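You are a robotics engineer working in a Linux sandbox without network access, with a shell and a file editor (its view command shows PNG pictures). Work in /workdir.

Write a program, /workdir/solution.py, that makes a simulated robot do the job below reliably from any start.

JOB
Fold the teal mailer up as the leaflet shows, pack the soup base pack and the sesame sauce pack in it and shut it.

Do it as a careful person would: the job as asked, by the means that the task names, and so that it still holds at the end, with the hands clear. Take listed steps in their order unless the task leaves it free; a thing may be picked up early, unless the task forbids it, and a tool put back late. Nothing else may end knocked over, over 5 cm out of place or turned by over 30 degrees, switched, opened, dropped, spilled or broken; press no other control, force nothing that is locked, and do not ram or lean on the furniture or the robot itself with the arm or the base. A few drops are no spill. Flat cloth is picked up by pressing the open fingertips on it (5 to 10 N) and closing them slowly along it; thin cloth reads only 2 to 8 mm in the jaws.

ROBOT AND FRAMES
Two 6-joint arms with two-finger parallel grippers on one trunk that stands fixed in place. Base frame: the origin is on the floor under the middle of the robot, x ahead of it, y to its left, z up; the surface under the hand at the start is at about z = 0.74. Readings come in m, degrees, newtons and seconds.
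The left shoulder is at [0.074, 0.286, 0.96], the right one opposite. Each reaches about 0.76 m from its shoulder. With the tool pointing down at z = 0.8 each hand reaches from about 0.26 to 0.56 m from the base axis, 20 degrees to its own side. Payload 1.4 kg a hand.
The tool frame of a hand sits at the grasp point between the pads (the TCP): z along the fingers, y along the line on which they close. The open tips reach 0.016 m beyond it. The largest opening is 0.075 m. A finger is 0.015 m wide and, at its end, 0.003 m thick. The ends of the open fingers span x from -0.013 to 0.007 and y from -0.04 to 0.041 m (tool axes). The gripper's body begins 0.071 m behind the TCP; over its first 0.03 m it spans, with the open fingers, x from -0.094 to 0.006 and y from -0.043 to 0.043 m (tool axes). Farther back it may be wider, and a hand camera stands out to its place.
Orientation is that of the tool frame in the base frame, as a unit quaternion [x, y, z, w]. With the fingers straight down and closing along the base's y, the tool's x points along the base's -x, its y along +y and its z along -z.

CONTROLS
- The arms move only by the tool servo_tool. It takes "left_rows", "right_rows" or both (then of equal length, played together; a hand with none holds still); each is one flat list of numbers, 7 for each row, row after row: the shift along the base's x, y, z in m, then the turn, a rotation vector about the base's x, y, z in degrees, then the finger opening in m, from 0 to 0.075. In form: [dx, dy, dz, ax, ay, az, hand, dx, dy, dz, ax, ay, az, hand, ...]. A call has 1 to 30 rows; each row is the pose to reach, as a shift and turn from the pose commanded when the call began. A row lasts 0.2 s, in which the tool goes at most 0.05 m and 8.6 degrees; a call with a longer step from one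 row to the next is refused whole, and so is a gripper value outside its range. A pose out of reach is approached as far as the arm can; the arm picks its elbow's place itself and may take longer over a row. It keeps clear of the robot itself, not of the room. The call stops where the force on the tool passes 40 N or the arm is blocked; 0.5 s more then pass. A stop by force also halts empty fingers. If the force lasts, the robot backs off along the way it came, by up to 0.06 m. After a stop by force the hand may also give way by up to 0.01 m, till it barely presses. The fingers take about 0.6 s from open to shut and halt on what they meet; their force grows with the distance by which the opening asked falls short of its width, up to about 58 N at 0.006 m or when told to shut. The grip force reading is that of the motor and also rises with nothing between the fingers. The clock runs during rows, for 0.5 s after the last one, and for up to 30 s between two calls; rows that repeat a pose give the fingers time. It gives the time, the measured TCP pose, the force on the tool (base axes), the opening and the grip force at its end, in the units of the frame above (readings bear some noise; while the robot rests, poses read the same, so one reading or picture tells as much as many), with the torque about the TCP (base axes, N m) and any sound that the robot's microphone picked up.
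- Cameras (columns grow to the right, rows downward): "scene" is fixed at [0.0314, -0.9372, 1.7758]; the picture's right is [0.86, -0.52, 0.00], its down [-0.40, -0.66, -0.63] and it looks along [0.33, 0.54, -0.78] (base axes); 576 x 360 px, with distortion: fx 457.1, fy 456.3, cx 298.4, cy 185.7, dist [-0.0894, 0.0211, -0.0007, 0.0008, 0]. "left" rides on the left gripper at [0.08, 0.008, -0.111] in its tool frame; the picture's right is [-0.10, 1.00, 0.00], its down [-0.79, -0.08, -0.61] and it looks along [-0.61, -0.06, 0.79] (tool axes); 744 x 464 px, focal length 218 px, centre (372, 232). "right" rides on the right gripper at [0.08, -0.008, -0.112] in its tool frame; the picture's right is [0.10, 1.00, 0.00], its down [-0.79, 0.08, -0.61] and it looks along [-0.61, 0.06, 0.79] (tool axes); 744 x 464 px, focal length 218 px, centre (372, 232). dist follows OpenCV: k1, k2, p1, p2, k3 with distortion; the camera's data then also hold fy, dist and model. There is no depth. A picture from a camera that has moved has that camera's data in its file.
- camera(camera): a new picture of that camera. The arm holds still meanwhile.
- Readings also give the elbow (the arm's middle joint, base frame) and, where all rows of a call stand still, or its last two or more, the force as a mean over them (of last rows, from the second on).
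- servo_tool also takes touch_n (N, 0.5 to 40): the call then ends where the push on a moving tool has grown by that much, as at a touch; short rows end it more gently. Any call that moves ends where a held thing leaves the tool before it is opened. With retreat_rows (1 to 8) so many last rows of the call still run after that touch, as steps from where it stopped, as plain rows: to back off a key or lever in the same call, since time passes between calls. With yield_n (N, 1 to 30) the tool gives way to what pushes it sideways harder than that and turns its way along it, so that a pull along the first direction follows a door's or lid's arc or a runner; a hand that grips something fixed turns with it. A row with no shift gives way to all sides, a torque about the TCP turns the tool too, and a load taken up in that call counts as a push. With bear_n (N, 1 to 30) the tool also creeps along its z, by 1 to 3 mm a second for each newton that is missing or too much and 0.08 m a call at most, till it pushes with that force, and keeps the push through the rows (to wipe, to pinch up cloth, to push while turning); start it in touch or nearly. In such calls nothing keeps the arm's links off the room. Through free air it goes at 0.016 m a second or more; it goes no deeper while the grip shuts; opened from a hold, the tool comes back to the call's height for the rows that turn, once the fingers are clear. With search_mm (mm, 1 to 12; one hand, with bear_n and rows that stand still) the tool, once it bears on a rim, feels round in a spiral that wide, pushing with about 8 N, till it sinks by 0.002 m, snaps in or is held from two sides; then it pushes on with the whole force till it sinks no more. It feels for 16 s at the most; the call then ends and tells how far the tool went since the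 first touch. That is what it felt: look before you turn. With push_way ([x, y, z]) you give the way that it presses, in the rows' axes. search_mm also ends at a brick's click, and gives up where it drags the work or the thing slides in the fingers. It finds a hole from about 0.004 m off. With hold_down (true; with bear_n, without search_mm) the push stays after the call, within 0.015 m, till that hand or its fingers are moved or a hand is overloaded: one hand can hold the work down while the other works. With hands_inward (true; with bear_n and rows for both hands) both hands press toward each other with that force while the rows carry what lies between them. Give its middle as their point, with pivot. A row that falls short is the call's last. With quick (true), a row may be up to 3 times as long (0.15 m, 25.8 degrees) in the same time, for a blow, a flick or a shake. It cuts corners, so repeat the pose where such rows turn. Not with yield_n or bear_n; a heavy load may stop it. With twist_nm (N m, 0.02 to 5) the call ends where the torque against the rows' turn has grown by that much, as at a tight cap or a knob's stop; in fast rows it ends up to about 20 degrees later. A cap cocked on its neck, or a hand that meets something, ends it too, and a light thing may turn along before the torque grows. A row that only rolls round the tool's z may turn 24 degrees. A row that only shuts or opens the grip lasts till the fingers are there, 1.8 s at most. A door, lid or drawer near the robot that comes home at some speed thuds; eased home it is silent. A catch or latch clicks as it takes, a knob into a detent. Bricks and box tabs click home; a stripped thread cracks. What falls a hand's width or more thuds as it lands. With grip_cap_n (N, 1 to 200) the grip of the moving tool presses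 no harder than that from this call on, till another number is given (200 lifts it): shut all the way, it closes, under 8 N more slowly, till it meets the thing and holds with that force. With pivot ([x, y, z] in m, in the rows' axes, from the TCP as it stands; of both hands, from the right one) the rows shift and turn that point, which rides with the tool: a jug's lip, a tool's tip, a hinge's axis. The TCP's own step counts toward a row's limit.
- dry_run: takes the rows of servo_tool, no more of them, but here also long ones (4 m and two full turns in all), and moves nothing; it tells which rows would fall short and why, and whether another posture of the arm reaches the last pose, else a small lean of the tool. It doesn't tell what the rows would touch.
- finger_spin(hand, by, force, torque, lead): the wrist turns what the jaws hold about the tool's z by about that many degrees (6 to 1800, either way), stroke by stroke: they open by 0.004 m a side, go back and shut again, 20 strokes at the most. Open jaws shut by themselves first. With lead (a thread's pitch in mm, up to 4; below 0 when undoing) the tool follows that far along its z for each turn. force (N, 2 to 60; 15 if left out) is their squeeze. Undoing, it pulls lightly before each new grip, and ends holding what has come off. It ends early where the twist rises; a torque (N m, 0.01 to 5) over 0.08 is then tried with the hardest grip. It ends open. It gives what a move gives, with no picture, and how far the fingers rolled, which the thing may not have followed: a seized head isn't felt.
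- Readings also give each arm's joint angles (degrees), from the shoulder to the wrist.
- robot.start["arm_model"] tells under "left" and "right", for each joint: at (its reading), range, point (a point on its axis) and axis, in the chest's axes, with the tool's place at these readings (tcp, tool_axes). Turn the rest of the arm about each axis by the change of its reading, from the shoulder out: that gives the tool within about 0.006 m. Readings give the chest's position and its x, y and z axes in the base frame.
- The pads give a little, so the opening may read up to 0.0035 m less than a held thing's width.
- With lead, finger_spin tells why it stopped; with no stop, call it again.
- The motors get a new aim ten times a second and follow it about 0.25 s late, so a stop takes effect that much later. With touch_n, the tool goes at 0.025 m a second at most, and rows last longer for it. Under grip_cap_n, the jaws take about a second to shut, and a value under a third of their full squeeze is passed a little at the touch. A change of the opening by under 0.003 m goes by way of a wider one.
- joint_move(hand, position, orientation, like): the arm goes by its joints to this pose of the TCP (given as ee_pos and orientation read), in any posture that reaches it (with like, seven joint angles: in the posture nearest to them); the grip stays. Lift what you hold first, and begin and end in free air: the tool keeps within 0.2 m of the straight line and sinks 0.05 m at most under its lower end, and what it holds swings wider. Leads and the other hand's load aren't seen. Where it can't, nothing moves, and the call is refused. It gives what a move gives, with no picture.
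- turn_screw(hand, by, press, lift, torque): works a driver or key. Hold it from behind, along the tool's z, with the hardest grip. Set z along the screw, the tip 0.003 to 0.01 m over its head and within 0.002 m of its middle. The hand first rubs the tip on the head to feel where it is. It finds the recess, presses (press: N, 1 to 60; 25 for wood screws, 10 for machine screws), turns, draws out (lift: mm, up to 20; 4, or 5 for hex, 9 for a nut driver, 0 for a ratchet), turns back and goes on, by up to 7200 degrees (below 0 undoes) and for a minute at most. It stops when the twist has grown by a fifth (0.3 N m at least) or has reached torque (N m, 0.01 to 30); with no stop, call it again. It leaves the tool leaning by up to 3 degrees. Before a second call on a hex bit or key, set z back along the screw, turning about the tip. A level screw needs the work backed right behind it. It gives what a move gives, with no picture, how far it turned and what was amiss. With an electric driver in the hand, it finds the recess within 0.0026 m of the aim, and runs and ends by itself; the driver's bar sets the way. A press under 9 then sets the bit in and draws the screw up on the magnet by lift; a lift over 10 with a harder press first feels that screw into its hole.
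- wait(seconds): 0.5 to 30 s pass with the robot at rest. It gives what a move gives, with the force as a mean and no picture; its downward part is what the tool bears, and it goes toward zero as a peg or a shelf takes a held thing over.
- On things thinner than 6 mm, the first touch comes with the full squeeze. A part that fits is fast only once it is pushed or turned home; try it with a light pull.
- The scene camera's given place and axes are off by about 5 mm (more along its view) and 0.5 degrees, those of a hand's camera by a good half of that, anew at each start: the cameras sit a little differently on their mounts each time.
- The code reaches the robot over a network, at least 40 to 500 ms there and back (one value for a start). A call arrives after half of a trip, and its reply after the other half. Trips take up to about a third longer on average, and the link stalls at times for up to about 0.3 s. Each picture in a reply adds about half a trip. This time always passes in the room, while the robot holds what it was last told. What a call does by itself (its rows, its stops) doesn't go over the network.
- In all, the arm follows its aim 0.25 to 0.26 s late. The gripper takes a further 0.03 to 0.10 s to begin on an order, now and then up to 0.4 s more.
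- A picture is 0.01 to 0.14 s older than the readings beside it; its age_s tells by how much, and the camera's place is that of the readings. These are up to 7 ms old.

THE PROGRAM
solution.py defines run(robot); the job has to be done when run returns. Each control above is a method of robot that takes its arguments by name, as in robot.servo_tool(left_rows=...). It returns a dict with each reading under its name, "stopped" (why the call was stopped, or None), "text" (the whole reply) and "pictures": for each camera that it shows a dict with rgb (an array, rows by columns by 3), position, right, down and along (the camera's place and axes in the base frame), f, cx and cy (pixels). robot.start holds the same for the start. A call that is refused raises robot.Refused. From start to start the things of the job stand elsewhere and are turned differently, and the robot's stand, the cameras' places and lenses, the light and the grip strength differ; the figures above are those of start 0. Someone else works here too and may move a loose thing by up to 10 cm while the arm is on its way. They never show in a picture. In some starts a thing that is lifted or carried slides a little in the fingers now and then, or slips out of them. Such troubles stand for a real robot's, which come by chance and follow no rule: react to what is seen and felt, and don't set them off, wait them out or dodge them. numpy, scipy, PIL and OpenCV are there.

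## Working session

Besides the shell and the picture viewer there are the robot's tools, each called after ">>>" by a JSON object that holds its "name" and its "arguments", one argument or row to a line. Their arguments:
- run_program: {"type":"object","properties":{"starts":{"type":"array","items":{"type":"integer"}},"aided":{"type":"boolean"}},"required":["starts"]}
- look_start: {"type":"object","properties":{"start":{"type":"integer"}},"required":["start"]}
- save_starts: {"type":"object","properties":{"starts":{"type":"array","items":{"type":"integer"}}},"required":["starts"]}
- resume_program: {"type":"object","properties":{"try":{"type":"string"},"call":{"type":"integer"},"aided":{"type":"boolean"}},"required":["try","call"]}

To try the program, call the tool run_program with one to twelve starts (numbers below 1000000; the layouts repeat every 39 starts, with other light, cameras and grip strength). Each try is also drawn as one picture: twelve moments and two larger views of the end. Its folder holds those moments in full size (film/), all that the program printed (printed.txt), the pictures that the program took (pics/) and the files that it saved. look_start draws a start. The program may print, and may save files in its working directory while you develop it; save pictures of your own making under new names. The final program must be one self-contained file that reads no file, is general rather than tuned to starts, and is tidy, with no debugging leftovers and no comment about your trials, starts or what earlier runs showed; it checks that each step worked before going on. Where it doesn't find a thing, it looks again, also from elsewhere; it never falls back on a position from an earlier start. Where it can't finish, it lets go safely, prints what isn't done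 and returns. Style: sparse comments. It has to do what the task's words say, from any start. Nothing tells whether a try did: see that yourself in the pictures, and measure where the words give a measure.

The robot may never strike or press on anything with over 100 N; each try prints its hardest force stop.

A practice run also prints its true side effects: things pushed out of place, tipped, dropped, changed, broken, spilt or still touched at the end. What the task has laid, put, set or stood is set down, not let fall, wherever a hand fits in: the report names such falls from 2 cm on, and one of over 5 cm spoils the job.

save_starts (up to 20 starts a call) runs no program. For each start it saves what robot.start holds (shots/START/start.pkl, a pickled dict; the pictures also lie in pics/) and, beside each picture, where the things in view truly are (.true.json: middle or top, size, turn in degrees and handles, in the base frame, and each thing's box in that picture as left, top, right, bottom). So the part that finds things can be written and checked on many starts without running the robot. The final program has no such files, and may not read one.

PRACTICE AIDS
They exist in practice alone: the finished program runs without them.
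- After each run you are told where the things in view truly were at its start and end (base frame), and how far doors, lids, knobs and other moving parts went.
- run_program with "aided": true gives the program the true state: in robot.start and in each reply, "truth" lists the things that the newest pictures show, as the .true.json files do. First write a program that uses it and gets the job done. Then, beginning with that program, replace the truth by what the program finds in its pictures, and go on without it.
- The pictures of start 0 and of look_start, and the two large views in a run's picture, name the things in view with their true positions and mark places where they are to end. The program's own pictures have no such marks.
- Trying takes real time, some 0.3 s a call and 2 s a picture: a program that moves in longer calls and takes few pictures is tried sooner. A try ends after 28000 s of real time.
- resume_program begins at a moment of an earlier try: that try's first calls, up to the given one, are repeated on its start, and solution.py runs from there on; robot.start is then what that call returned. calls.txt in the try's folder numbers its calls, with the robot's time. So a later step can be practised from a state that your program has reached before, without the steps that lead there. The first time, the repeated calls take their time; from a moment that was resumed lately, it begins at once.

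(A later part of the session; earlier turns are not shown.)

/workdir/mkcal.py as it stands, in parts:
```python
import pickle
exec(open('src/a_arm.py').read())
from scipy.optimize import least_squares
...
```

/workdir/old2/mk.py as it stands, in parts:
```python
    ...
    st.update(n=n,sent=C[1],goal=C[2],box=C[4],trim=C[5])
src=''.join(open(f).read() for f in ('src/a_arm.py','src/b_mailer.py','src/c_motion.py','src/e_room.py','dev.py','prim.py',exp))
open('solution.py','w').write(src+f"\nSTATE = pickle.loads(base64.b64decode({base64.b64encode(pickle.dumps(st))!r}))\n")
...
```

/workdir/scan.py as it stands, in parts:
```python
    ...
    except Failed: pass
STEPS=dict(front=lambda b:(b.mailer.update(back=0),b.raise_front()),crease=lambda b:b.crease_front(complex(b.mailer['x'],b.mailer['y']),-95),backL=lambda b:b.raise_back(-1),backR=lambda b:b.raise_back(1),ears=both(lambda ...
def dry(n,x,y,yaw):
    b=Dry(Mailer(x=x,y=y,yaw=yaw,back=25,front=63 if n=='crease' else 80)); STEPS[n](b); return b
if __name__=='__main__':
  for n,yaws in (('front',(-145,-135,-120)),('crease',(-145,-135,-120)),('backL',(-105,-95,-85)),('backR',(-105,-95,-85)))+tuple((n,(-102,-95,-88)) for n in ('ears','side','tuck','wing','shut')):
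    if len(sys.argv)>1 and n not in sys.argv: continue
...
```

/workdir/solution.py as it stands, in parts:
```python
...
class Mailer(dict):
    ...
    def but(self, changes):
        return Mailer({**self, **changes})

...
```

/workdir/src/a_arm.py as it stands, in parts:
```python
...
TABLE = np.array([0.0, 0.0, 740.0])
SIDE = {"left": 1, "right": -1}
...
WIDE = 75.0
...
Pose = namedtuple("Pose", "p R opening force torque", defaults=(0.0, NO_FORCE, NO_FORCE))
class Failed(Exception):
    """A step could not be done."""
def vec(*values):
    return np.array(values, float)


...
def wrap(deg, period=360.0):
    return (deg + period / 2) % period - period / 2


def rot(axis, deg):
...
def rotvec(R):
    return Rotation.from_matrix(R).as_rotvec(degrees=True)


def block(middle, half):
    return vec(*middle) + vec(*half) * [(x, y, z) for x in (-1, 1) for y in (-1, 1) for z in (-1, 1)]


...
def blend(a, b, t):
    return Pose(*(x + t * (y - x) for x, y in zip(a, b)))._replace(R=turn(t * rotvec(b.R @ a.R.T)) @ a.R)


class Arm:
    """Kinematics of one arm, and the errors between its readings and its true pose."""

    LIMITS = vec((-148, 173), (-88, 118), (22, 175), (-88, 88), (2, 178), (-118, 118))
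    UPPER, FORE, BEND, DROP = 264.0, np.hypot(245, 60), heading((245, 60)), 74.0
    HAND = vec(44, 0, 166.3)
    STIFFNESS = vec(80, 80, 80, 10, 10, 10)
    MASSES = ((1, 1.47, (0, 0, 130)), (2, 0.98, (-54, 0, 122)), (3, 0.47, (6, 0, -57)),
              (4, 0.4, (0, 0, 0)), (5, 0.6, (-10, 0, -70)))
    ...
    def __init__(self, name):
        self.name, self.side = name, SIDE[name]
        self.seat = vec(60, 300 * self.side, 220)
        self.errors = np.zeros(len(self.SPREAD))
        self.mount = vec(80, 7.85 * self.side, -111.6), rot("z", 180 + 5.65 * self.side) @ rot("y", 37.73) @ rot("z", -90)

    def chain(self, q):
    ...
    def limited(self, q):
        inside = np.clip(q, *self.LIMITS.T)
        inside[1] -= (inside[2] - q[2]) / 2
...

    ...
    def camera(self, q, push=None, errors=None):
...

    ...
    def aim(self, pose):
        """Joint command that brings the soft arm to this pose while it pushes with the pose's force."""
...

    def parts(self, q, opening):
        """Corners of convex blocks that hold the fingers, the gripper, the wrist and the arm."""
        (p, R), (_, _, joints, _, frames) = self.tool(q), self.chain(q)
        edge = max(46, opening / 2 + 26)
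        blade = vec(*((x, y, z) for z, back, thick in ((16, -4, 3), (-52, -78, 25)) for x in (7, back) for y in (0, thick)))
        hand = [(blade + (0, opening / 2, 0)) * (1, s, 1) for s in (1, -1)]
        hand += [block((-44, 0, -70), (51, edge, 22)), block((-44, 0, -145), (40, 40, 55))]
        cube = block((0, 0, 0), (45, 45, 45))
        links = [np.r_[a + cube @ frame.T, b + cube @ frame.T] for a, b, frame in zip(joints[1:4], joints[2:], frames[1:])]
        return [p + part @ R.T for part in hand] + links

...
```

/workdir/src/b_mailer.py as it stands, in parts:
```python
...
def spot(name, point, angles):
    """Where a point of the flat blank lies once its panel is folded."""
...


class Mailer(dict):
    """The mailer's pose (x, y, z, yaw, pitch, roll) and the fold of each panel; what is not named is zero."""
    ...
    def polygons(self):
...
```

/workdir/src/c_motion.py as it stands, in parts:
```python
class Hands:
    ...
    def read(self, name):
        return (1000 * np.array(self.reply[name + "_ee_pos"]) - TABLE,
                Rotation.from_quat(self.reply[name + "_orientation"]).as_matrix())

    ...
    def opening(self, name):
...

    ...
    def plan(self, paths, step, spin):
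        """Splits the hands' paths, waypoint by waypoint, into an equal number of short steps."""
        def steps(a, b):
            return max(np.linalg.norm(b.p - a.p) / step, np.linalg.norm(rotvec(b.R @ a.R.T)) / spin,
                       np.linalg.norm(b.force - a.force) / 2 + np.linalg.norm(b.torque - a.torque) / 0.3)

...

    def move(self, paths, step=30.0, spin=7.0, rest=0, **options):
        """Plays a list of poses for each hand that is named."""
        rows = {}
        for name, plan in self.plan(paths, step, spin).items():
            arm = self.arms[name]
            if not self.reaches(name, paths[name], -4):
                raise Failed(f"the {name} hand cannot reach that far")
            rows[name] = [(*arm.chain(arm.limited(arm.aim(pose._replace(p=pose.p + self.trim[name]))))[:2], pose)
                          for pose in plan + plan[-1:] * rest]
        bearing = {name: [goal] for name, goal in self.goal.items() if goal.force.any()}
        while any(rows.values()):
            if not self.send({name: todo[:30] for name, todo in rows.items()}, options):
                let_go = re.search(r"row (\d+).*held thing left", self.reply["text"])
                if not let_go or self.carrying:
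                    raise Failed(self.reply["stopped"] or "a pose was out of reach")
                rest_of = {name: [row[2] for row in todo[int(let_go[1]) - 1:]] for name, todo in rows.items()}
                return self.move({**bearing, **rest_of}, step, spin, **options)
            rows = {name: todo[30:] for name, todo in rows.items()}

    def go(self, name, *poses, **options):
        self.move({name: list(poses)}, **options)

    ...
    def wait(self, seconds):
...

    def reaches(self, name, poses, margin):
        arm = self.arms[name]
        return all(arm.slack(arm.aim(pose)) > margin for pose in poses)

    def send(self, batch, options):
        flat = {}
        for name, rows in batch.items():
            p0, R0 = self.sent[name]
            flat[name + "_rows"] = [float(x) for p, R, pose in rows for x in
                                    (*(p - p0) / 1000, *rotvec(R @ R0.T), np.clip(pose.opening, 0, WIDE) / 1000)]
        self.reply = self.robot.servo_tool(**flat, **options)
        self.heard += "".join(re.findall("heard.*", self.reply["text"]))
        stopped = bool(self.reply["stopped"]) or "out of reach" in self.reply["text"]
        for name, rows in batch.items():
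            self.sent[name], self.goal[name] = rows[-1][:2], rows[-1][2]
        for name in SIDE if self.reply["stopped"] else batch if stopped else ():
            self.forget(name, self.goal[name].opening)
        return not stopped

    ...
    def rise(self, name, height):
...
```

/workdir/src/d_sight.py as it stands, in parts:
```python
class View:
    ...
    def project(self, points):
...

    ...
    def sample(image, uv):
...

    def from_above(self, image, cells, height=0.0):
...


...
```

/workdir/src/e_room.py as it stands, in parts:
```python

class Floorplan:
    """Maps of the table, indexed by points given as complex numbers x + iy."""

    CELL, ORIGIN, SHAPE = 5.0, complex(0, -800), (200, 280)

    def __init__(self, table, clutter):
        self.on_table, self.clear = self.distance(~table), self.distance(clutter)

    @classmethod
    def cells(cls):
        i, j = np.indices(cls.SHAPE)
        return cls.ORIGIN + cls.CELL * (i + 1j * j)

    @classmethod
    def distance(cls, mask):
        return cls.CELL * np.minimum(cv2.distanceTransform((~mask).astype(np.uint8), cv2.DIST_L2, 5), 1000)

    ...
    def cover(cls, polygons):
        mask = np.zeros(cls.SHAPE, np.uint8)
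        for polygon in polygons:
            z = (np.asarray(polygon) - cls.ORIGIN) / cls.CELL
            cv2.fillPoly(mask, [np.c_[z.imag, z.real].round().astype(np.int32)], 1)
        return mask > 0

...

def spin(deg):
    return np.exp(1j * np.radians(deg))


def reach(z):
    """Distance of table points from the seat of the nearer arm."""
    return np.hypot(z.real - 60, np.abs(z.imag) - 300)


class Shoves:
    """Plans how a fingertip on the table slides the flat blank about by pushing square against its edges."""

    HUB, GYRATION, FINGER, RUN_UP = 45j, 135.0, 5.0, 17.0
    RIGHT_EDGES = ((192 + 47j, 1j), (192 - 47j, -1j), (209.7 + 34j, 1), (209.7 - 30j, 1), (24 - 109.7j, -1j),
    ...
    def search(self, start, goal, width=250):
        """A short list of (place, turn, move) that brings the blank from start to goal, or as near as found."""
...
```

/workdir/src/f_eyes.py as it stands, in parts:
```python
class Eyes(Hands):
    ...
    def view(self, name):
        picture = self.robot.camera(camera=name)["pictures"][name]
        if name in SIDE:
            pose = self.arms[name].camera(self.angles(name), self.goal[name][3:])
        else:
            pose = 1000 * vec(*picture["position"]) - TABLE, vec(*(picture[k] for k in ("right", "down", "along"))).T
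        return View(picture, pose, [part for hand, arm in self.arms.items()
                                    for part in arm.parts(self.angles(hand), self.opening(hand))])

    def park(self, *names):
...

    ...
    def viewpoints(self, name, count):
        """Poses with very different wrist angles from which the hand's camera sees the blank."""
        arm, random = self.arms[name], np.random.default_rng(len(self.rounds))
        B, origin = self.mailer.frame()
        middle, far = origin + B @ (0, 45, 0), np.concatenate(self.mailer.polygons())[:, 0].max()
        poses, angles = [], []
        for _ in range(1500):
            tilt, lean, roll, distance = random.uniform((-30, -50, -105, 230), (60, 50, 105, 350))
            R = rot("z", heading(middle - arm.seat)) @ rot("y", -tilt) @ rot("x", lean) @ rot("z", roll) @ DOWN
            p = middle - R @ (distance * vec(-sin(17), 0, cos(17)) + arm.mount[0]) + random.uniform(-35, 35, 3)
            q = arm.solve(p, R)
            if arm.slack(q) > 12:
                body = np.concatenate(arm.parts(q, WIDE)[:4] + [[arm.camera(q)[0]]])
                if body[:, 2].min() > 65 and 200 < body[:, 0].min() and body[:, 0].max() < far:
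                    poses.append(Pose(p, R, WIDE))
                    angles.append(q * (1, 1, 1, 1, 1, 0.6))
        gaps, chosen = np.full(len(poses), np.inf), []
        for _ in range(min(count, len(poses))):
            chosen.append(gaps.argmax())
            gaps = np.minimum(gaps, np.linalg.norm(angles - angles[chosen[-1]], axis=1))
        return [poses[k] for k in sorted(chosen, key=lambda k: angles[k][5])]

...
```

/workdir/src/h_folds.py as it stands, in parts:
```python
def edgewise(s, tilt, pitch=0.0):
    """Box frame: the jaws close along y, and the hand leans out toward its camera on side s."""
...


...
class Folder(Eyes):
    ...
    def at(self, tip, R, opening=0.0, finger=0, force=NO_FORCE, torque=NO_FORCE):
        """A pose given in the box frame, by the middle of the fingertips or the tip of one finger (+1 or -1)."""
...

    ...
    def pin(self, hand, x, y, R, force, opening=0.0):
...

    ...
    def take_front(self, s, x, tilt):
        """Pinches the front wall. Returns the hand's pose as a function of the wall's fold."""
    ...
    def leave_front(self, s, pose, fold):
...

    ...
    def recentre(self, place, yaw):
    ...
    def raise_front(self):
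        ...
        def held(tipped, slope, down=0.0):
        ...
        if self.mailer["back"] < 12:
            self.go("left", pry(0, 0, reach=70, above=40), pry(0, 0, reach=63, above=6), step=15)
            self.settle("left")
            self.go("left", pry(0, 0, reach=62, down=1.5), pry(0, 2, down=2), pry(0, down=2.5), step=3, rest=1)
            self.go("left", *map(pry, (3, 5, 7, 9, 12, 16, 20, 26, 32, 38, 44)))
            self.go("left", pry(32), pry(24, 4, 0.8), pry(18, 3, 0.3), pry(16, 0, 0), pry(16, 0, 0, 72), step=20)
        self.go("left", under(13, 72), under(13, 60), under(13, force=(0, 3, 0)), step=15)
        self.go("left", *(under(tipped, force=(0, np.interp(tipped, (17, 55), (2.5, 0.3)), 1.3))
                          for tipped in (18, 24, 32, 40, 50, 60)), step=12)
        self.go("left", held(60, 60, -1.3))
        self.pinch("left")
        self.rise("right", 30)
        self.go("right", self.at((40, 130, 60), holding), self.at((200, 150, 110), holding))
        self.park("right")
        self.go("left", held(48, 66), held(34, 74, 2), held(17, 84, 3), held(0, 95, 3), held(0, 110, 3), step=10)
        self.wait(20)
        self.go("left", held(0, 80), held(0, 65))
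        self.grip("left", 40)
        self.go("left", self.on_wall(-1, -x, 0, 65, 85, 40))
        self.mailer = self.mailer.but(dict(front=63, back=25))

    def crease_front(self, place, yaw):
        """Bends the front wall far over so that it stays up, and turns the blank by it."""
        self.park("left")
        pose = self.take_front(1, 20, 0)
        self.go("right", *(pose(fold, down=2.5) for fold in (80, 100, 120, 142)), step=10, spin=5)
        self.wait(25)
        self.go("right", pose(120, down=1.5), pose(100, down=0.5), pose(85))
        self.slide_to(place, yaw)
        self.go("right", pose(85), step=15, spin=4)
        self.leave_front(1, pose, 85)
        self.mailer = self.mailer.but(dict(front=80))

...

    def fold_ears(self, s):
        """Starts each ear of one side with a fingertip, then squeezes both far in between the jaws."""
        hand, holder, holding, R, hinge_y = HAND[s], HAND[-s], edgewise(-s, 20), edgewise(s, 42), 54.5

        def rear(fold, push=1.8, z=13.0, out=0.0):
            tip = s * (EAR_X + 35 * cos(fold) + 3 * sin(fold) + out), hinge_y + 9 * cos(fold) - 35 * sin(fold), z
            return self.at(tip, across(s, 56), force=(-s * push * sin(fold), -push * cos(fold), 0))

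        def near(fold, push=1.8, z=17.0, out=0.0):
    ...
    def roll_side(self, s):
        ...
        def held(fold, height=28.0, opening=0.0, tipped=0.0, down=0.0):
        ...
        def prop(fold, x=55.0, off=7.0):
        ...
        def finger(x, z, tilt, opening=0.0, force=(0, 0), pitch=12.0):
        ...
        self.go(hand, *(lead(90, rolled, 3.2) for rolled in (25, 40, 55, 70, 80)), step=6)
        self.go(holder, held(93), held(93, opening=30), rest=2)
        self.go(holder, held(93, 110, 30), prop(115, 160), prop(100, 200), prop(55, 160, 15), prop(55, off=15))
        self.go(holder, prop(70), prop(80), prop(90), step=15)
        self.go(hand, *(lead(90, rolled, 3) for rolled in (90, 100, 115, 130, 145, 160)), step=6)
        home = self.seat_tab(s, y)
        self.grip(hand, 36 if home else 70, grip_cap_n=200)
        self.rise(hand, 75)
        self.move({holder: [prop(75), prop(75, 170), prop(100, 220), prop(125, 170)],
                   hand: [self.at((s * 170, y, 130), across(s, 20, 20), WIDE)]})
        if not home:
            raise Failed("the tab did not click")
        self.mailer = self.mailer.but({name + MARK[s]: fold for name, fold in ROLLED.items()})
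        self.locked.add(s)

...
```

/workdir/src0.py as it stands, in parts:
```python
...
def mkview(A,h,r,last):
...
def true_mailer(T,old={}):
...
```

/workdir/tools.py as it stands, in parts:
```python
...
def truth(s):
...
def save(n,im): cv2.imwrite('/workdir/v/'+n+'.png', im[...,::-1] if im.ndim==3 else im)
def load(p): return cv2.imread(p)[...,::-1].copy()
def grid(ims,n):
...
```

```bash
cd /workdir && cat > /tmp/l.py <<'E'
import sys; sys.path.insert(0,'/workdir')
from src0 import *
d='runs/070_start17/'; L=pickle.load(open(d+'log.pkl','rb')); C=pickle.load(open(d+'cal.pkl','rb')); A={h:Arm(h) for h in SIDE}
for h in A: A[h].errors=C['errors'][h]
V=[mkview(A,*l[1:4]) for l in L if l[1]!='scene']
ims=[]
for y in (50,-100):
    X,Z=np.meshgrid(np.arange(0,850,1.5),np.arange(420,-100,-1.5)); acc=0
    for dy in np.arange(-30,31,5):
        P=np.stack([X,0*X+y+dy,Z],-1)
        S=np.array([np.where(v.sample(v.free,v.project(P))>.9,v.sample(v.light,v.project(P)),np.nan) for v in V])
        acc=acc+np.nan_to_num(np.nanmean(np.abs(S-np.nanmedian(S,0)),0))/13
    im=cv2.applyColorMap(np.clip(acc*500,0,255).astype(np.uint8),cv2.COLORMAP_TURBO)[...,::-1].copy()
    for x in range(0,850,100): im[::4,int(x/1.5)]=255
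    for z in range(0,420,100): im[int((420-z)/1.5),::4]=255
    ims.append(im)
k=np.argsort([v.R[0,2] for v in V])[[0,2]]
for i in k:
    v=V[i]; im=np.clip(v.rgb*1.8,0,255).astype(np.uint8)
    for x,z,c in ((165,135,(255,0,0)),(165,80,(255,255,0))):
        for p in v.project(np.array([(x,y,z) for y in range(-400,401,25)],float)): cv2.circle(im,tuple(p.astype(int).tolist()),2,c,-1)
    ims.append(cv2.resize(im[::-1,::-1],None,fx=.76,fy=.76))
save('a',grid(ims,2))
E
python3 /tmp/l.py 2>/dev/null
```

```text
(no output)
```

View /workdir/v/a.png

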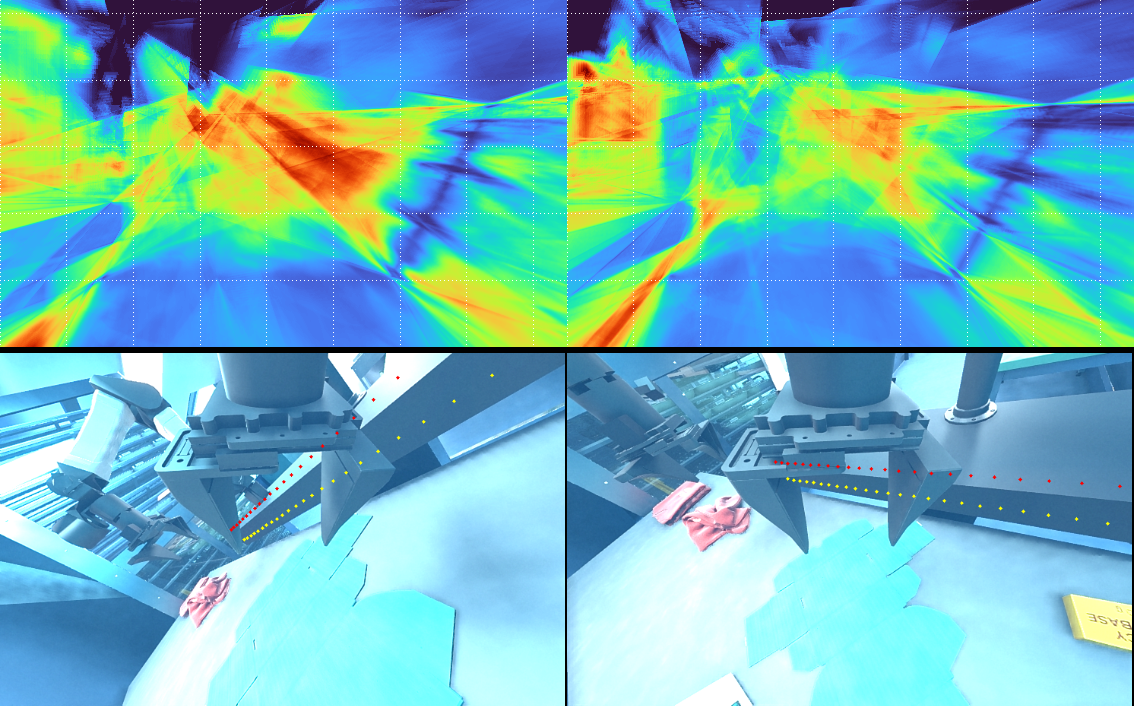

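```bash
cd /workdir && cat > /tmp/l.py <<'E'
import sys; sys.path.insert(0,'/workdir')
from src0 import *
ims=[]; ims2=[]
for s in (17,27,33,14,26):
    d=f'runs/070_start{s}/'; L=pickle.load(open(d+'log.pkl','rb')); C=pickle.load(open(d+'cal.pkl','rb')); A={h:Arm(h) for h in SIDE}
    for h in A: A[h].errors=C['errors'][h]
    V=[mkview(A,*l[1:4]) for l in L[-5:-1]]; cells=Floorplan.cells()
    S=np.array([np.where(v.from_above(v.free,cells)[...,None]>.9,v.from_above(cv2.merge([v.light,v.red,v.blue]),cells),np.nan) for v in V])
    M=np.nanmedian(S,0); blank=Floorplan.cover([p[:,0]+1j*p[:,1] for p in Mailer(C['mailer']).polygons()]); D=Floorplan.distance(blank)
    ref=np.nanmedian(M[(D>15)&(D<50)],0); print(s,ref); M=np.nan_to_num(M-ref)[::-1,::-1]
    cm=lambda x: cv2.applyColorMap(np.clip(128+x*128,0,255).astype(np.uint8),cv2.COLORMAP_TURBO)[...,::-1]
    v=V[2]; t=truth(s)['sesame sauce pack']; z=complex(*t['centre'][:2])*1000; i,j=np.indices((140,140))-70
    ims.append(np.concatenate([cm(M[...,0]),cm((M[...,2]-M[...,1])/.8),np.concatenate([cm(v.from_above(v.blue,z+i+1j*j,17)/.3),v.from_above(v.rgb,z+i+1j*j,17)],1)]))
save('a',grid(ims,5))
E
python3 /tmp/l.py 2>/dev/null
```

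```text
17 [ 5.01 -0.29  0.12]
27 [ 5.07 -0.32  0.11]
33 [ 4.99 -0.28  0.11]
14 [ 4.74 -0.33  0.14]
26 [ 4.97 -0.23  0.06]
```

View /workdir/v/a.png

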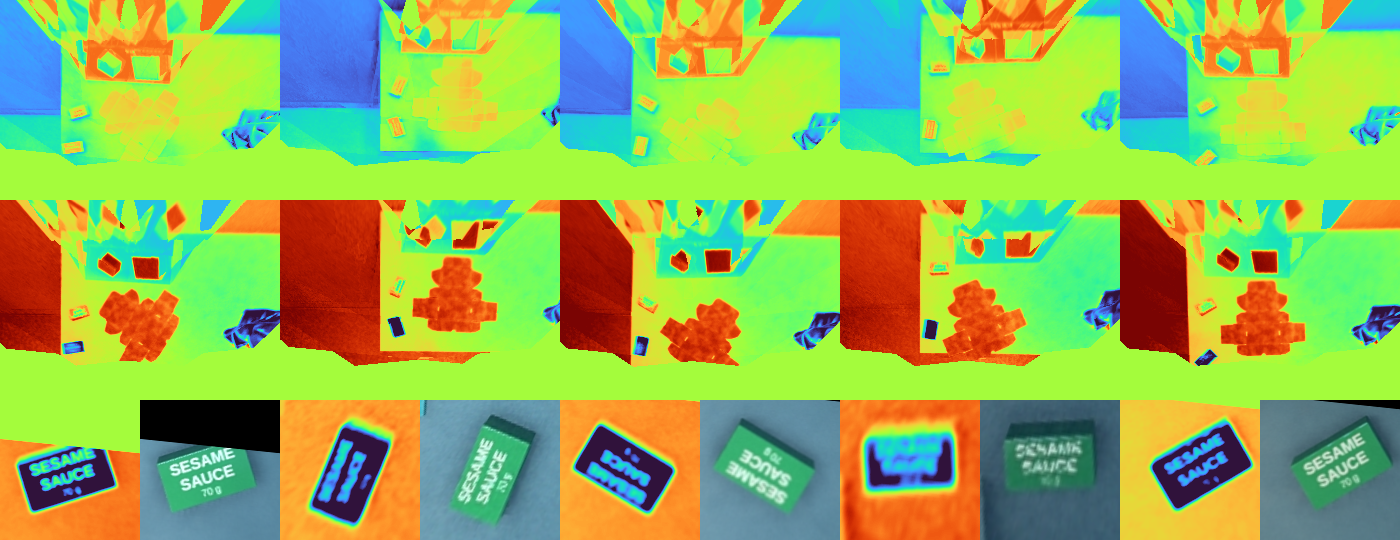

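```bash
cd /workdir && cat > /tmp/a.py <<'E'
def sub(f,*pairs):
    s=open(f).read()
    for a,b in zip(pairs[::2],pairs[1::2]):
        assert s.count(a)==1,(s.count(a),a); s=s.replace(a,b)
    open(f,'w').write(s)
def cut(f,a,b,new):
    s=open(f).read(); i=s.index(a); j=s.index(b,i+1) if b else len(s); open(f,'w').write(s[:i]+new+s[j:])
E
cp /tmp/a.py ed.py; python3 - <<'E'
from ed import *
cut('src/c_motion.py','    def move(self','    def go(self','''    def rows(self, plans):
        """The command for each step of the plans, with more rows where a step would be too long for one."""
        rows = {name: [(self.sent[name], None)] for name in plans}
        for goals in zip(*plans.values()):
            steps = {}
            for name, goal in zip(plans, goals):
                arm = self.arms[name]
                q = arm.limited(arm.aim(goal._replace(p=goal.p + self.trim[name])))
                steps[name] = rows[name][-1][0], Pose(*arm.chain(q)[:2]), goal
            count = 1 + int(max(stride(a, b, 48, 8.3) for a, b, _ in steps.values()))
            for name, (a, b, goal) in steps.items():
                rows[name] += [(blend(a, b, (k + 1) / count), goal) for k in range(count)]
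        return {name: row[1:] for name, row in rows.items()}

    def move(self, paths, step=30.0, spin=7.0, rest=0, **options):
        """Plays a list of poses for each hand that is named."""
        for name, path in paths.items():
            if not self.reaches(name, path, -5):
                raise Failed(f"the {name} hand cannot reach that far")
        rows = self.rows({name: plan + plan[-1:] * rest for name, plan in self.plan(paths, step, spin).items()})
        bearing = {name: [goal] for name, goal in self.goal.items() if goal.force.any()}
        while any(rows.values()):
            if self.send({name: todo[:30] for name, todo in rows.items()}, options):
                rows = {name: todo[30:] for name, todo in rows.items()}
                continue
            let_go = re.search(r"row (\\d+).*held thing left", self.reply["text"])
            if not let_go or self.carrying:
                raise Failed(self.reply["stopped"] or "a pose was out of reach")
            plans = {name: [goal for _, goal in todo[int(let_go[1]) - 1:]] for name, todo in rows.items()}
            count = max(map(len, plans.values()))
            rows = self.rows({**{name: goal * count for name, goal in bearing.items()}, **plans})

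''')
sub('src/c_motion.py','''            p0, R0 = self.sent[name]
            flat[name + "_rows"] = [float(x) for p, R, pose in rows for x in
                                    (*(p - p0) / 1000, *rotvec(R @ R0.T), np.clip(pose.opening, 0, WIDE) / 1000)]''','''            p, R = self.sent[name][:2]
            flat[name + "_rows"] = [float(x) for row, goal in rows for x in
                                    (*(row.p - p) / 1000, *rotvec(row.R @ R.T), np.clip(goal.opening, 0, WIDE) / 1000)]''',
'rows[-1][:2], rows[-1][2]','rows[-1]',
'''        return (1000 * np.array(self.reply[name + "_ee_pos"]) - TABLE,
                Rotation''','''        return Pose(1000 * np.array(self.reply[name + "_ee_pos"]) - TABLE,
                    Rotation''',
'''            return max(np.linalg.norm(b.p - a.p) / step, np.linalg.norm(rotvec(b.R @ a.R.T)) / spin,
''','''            return max(stride(a, b, step, spin),
''')
sub('src/a_arm.py','class Arm:','''def stride(a, b, step, spin):
    """How many steps of this length and turn lie between two poses."""
    return max(np.linalg.norm(b.p - a.p) / step, np.linalg.norm(rotvec(b.R @ a.R.T)) / spin)


class Arm:''','''        cube = block''','''        hand += [block((88, 8 * self.side, -122), (22, 22, 22))] * with_camera
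        cube = block''','def parts(self, q, opening):','def parts(self, q, opening, with_camera=True):')
sub('src/f_eyes.py','self.opening(hand))])','self.opening(hand), hand != name)])','arm.parts(q, WIDE)[:4] + [[arm.camera(q)[0]]]','arm.parts(q, WIDE)[:5]','200 < body','185 < body')
cut('src/h_folds.py','    def crease_front','    def fold_ears','''    def crease_front(self):
        """Bends the front wall far over, so that it stays up."""
        self.park("left")
        pose = self.take_front(1, 20, 0)
        self.go("right", *(pose(fold, down=2.5) for fold in (80, 100, 120, 142)), step=10, spin=5)
        self.wait(25)
        self.go("right", pose(120, down=1.5), pose(100, down=0.5))
        self.leave_front(1, pose, 85)
        self.mailer = self.mailer.but(dict(front=80))

    def raise_back(self):
        """With the left side flap pinned, swings the back wall and the lid far over with a finger."""
        holding, pushing = rot("z", 45) @ edgewise(-1, 42), rot("z", 45) @ edgewise(1, 50)
        start = max(self.mailer["back"], 22)

        def behind(fold, off=6.0, push=0.0, out=0.0):
            tip = spot("back", (45, 232, -off), {"back": fold}) + (out, out, 0)
            return self.at(tip, pushing, force=push * rot("x", fold)[:, 2])

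        self.go("left", self.at((-188, 8, 80), holding, 36))
        self.pin("left", -188, 8, holding, 16, 36)
        self.go("right", behind(max(start, 55), 28, out=70), behind(start, 28, out=50), behind(start, 28))
        self.go("right", *(behind(fold, push=1.1) for fold in np.linspace(start + 2, 148, 12)), step=20)
        self.wait(25)
        self.go("right", *(behind(fold, push=(fold - 80) / 55) for fold in (130, 115, 100, 85)),
                behind(78, 20), behind(78, 20, out=70))
        self.rise("left", 60)
        self.mailer = self.mailer.but(dict(back=77))

''')
sub('src/h_folds.py',', prop(100, 220), prop(125, 170)]',', prop(90, 220)]','''(18, 24, 32, 40, 50, 60)), step=12)
        self.go("left", held(60, 60, -1.3))''','''(18, 24, 32, 40, 50, 60)), step=12)
        self.go("left", held(65, 65, -1.3), step=12)''','held(48, 66)','held(50, 68)','front=63, back=25','front=63, back=30')
cut('src/e_room.py','    def __init__(self, table','    @classmethod','''    def __init__(self, views, mailer):
        """Tells table from floor by its tint next to the blank; clutter is what is white or red."""
        cells, blank = self.cells(), self.cover(map(flatten, mailer.polygons()))
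        layers = np.array([view.from_above(cv2.merge([view.light, view.red, view.blue, view.free]), cells)
                           for view in views])
        colour = np.ma.median(np.ma.masked_where(np.repeat(layers[..., 3:] < 0.9, 3, -1), layers[..., :3]), axis=0)
        colour -= np.ma.median(colour[np.abs(self.distance(blank) - 30) < 15], axis=0)
        light, red, blue = np.moveaxis(colour.filled(0), -1, 0)
        white = self.largest((light > 0.55 * np.percentile(light, 98)) & (blue - red < 0.1) & (blue > -0.25))
        clutter = self.cover([hull(cells[white])]) | (red > 0.5)
        table = self.largest(((blue - red < 0.36) & ~colour.mask[..., 0]) | blank)
        self.on_table, self.clear = self.distance(~table), self.distance(clutter)

    @staticmethod
    def largest(mask):
        """The largest patch of the mask, with small gaps closed."""
        mask = cv2.morphologyEx(mask.astype(np.uint8), cv2.MORPH_CLOSE, np.ones((5, 5)))
        labels = cv2.connectedComponents(cv2.morphologyEx(mask, cv2.MORPH_OPEN, np.ones((3, 3))))[1]
        return labels == 1 + np.bincount(labels.ravel(), minlength=2)[1:].argmax()

''')
sub('src/e_room.py','class Floorplan:','''def spin(deg):
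    return np.exp(1j * np.radians(deg))


def flatten(points):
    return points[..., 0] + 1j * points[..., 1]


def hull(z):
    return flatten(cv2.convexHull(np.c_[z.real, z.imag].astype(np.float32))[:, 0]) if len(z) else z


class Floorplan:''','''def spin(deg):
    return np.exp(1j * np.radians(deg))


def reach''','def reach','for polygon in polygons:\n','for polygon in filter(len, polygons):\n')
sub('scan.py','0.2*X','0.48*X',"b.crease_front(complex(b.mailer['x'],b.mailer['y']),-95),backL=lambda b:b.raise_back(-1),backR=lambda b:b.raise_back(1)","b.crease_front(),back=lambda b:b.raise_back(),turn=lambda b:b.recentre(380-38j,-95)","('backL',(-105,-95,-85)),('backR',(-105,-95,-85))","('back',(-145,-135,-125)),('turn',(-145,-135,-125))","('front',(-145,-135,-120))","('front',(-140,-132,-124))")
E
cat >> src/e_room.py <<'E'


PACK_SIZE = vec(90, 52, 17)
PACK_IS_YELLOW = {"soup base pack": True, "sesame sauce pack": False}
Pack = namedtuple("Pack", "place yaw")


def corners(pack):
    return pack.place + spin(pack.yaw) * flatten(PACK_SIZE[:2] / 2 * [(1, 1), (-1, 1), (-1, -1), (1, -1)])


def pack_pixels(view, name):
    coloured = (view.blue < -0.08) & (0.32 * view.red + 0.68 * view.blue < -0.2)
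    return (coloured & ((view.red > 1.3 * view.blue - 0.1) == PACK_IS_YELLOW[name])) * view.free


def find_pack(views, name, base=0.0):
    """Where the pack lies, and whether a view shows all of it lying flat at this height. None if it is not seen."""
    masks, cells = [pack_pixels(view, name) for view in views], Floorplan.cells()
    votes = cv2.blur(sum(view.from_above(mask, cells, base + 10) for view, mask in zip(views, masks)), (11, 11))
    if votes.max() < 0.2:
        return None, False
    rough = cells.flat[votes.argmax()]
    patch = rough + flatten(np.moveaxis(np.indices((180, 180)), 0, -1) - 90)
    best = Pack(rough, 0.0), 99.0
    for view, mask in zip(views, masks):
        top, foot = (hull(patch[Floorplan.largest(view.from_above(mask, patch, base + z) > 0.5)])
                     for z in (PACK_SIZE[2], 0))
        if min(len(top), len(foot)) > 3:
            area, shared = cv2.intersectConvexConvex(*(np.c_[z.real, z.imag].astype(np.float32) for z in (top, foot + 0.01)))
            if area > 500:
                middle, (a, b), yaw = cv2.minAreaRect(shared)
                misfit = np.abs(vec(max(a, b), min(a, b)) - PACK_SIZE[:2]).max()
                best = min(best, (Pack(complex(*middle), yaw + 90 * (b > a)), misfit), key=lambda found: found[1])
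    return best[0], best[1] < 9
E
python3 scan.py front back turn
cat > /tmp/l.py <<'E'
import sys; sys.path.insert(0,'/workdir')
from src0 import *
ims=[]
for s in (17,27,30,33,14,26):
    d=f'runs/070_start{s}/'; L=pickle.load(open(d+'log.pkl','rb')); C=pickle.load(open(d+'cal.pkl','rb')); A={h:Arm(h) for h in SIDE}
    for h in A: A[h].errors=C['errors'][h]
    V=[mkview(A,*l[1:4]) for l in L[-5:-1]]; m=Mailer(C['mailer']); F=Floorplan(V,m); T=truth(s); tm=true_mailer(T.values())
    ims.append(np.dstack([F.clear==0,F.on_table>0,F.on_table>50]).astype(np.uint8)[::-1,::-1]*200)
    for n in PACK_IS_YELLOW:
        p,ok=find_pack(V,n); z=complex(m['x'],m['y'])+spin(m['yaw']-tm['yaw'])*(complex(*T[n]['centre'][:2])*1000-complex(tm['x'],tm['y']))
        print(s,ok,np.round(p.place-z,1),round(wrap(p.yaw-T[n]['yaw']-m['yaw']+tm['yaw'],180),1),end=' | ')
from scan import dry
im=np.zeros((200,280,3),np.uint8)
for n in ('front','crease','back','turn','ears','side','tuck','wing','shut'):
    b=dry(n,*((360,-30,-133) if n in ('front','crease','back','turn') else (380,-38,-95)))
    for h,P,X,r in b.track:
        for lim,c in ((45,2),(28,0)):
            im[Floorplan.cover([hull(flatten(X[X[:,2]-r<lim]))]),c]=255
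for m in (Mailer(x=360,y=-30,yaw=-133),Mailer(x=380,y=-38,yaw=-95,front=80,back=80)): im[Floorplan.cover(map(flatten,m.polygons())),1]=150
im[::20]+=40; im[:,::20]+=40; im[:,160]=120
save('a',np.concatenate([grid(ims,3),cv2.resize(im[::-1,::-1],None,fx=2,fy=2,interpolation=0)],1))
E
python3 /tmp/l.py
```

```text
front (-140, -132, -124) {'slack': (6, 101), 'x': (216, 93), 'far': (-522, 33), 'gap': (42, 94)} (4, array([ 47.,  66.,  51.,  82.,  87., -85.]))
310   5x   10x   14x    8x  |  16x   20x   15x    9x  |  20x   20x   16x   10x 
340   1     6    10     2   |  12    16    10     2   |  20    17    11     4  
370  -2     3     3   -10   |   9    11     4    -9   |  16    11     5    -8  
400  -4     0    -9   -18   |   7     4    -9   -18   |  -8     4    -8   -18  
430  -6    -9   -18   -35   | -14    -9   -18   -35   | -29   -20   -18 g -34 g
back (-145, -135, -125) {'slack': (5, 129), 'x': (251, 130), 'far': (-530, 33), 'gap': (188, 130)} (0, array([ -15.,   41.,   75.,   79.,   42., -113.]))
310  21x   13x    6x   -1x  |  13     6    -0    -6   |   5    -0    -6   -11  
340  23    16     9     2   |  14     8     2    -4   |   5    -0    -6   -12  
370  23    18    12     5   |  15     9     4    -2   |  -2    -8   -15   -25  
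400   5    -1    -4    -9   |  15     9     2    -5   | -17   -22   -29   -36  
430 -21   -23   -27   -32   |   9     2    -7   -15   | -41   -46   -53   -60  
turn (-145, -135, -125) {'slack': (35, 47), 'x': (208, 48), 'far': (-337, 48), 'gap': (173, 47)} (0, array([ 55.,  29.,  89.,  53., 102.,   8.]))
310  19    29x   33x   36x  |  32    34x   37x   39x  |  44    38x   40x   42x 
340  14    29x   32x   35x  |  28    33x   37x   39x  |  41    38    40    43  
370  11    27    31    35   |  24    32    36    39   |  37    37    40    42  
400   8    25    30    33   |  21    31    34    38   |  34    35    39    41  
430   5    22    27    31   |  18    28    33    36   |  31    34    37    40  
17 True (1.5-0.1j) -0.2 | 17 True (3.7+2.1j) -0.1 | 27 True (0.3+1.1j) -0.7 | 27 True (4.9-2j) -0.2 | 30 True (1.9+0.6j) -0.2 | 30 True (2.1+0.9j) -0.7 | 33 True (3.1+0.8j) -0.2 | 33 True (5.1-1.5j) -0.0 | 14 True (1.3-0.6j) 0.0 | 14 False (6.2+0.4j) -0.8 | 26 True (3.3+5.4j) -0.6 | 26 True (6.4+1.2j) -1.3 | 
```

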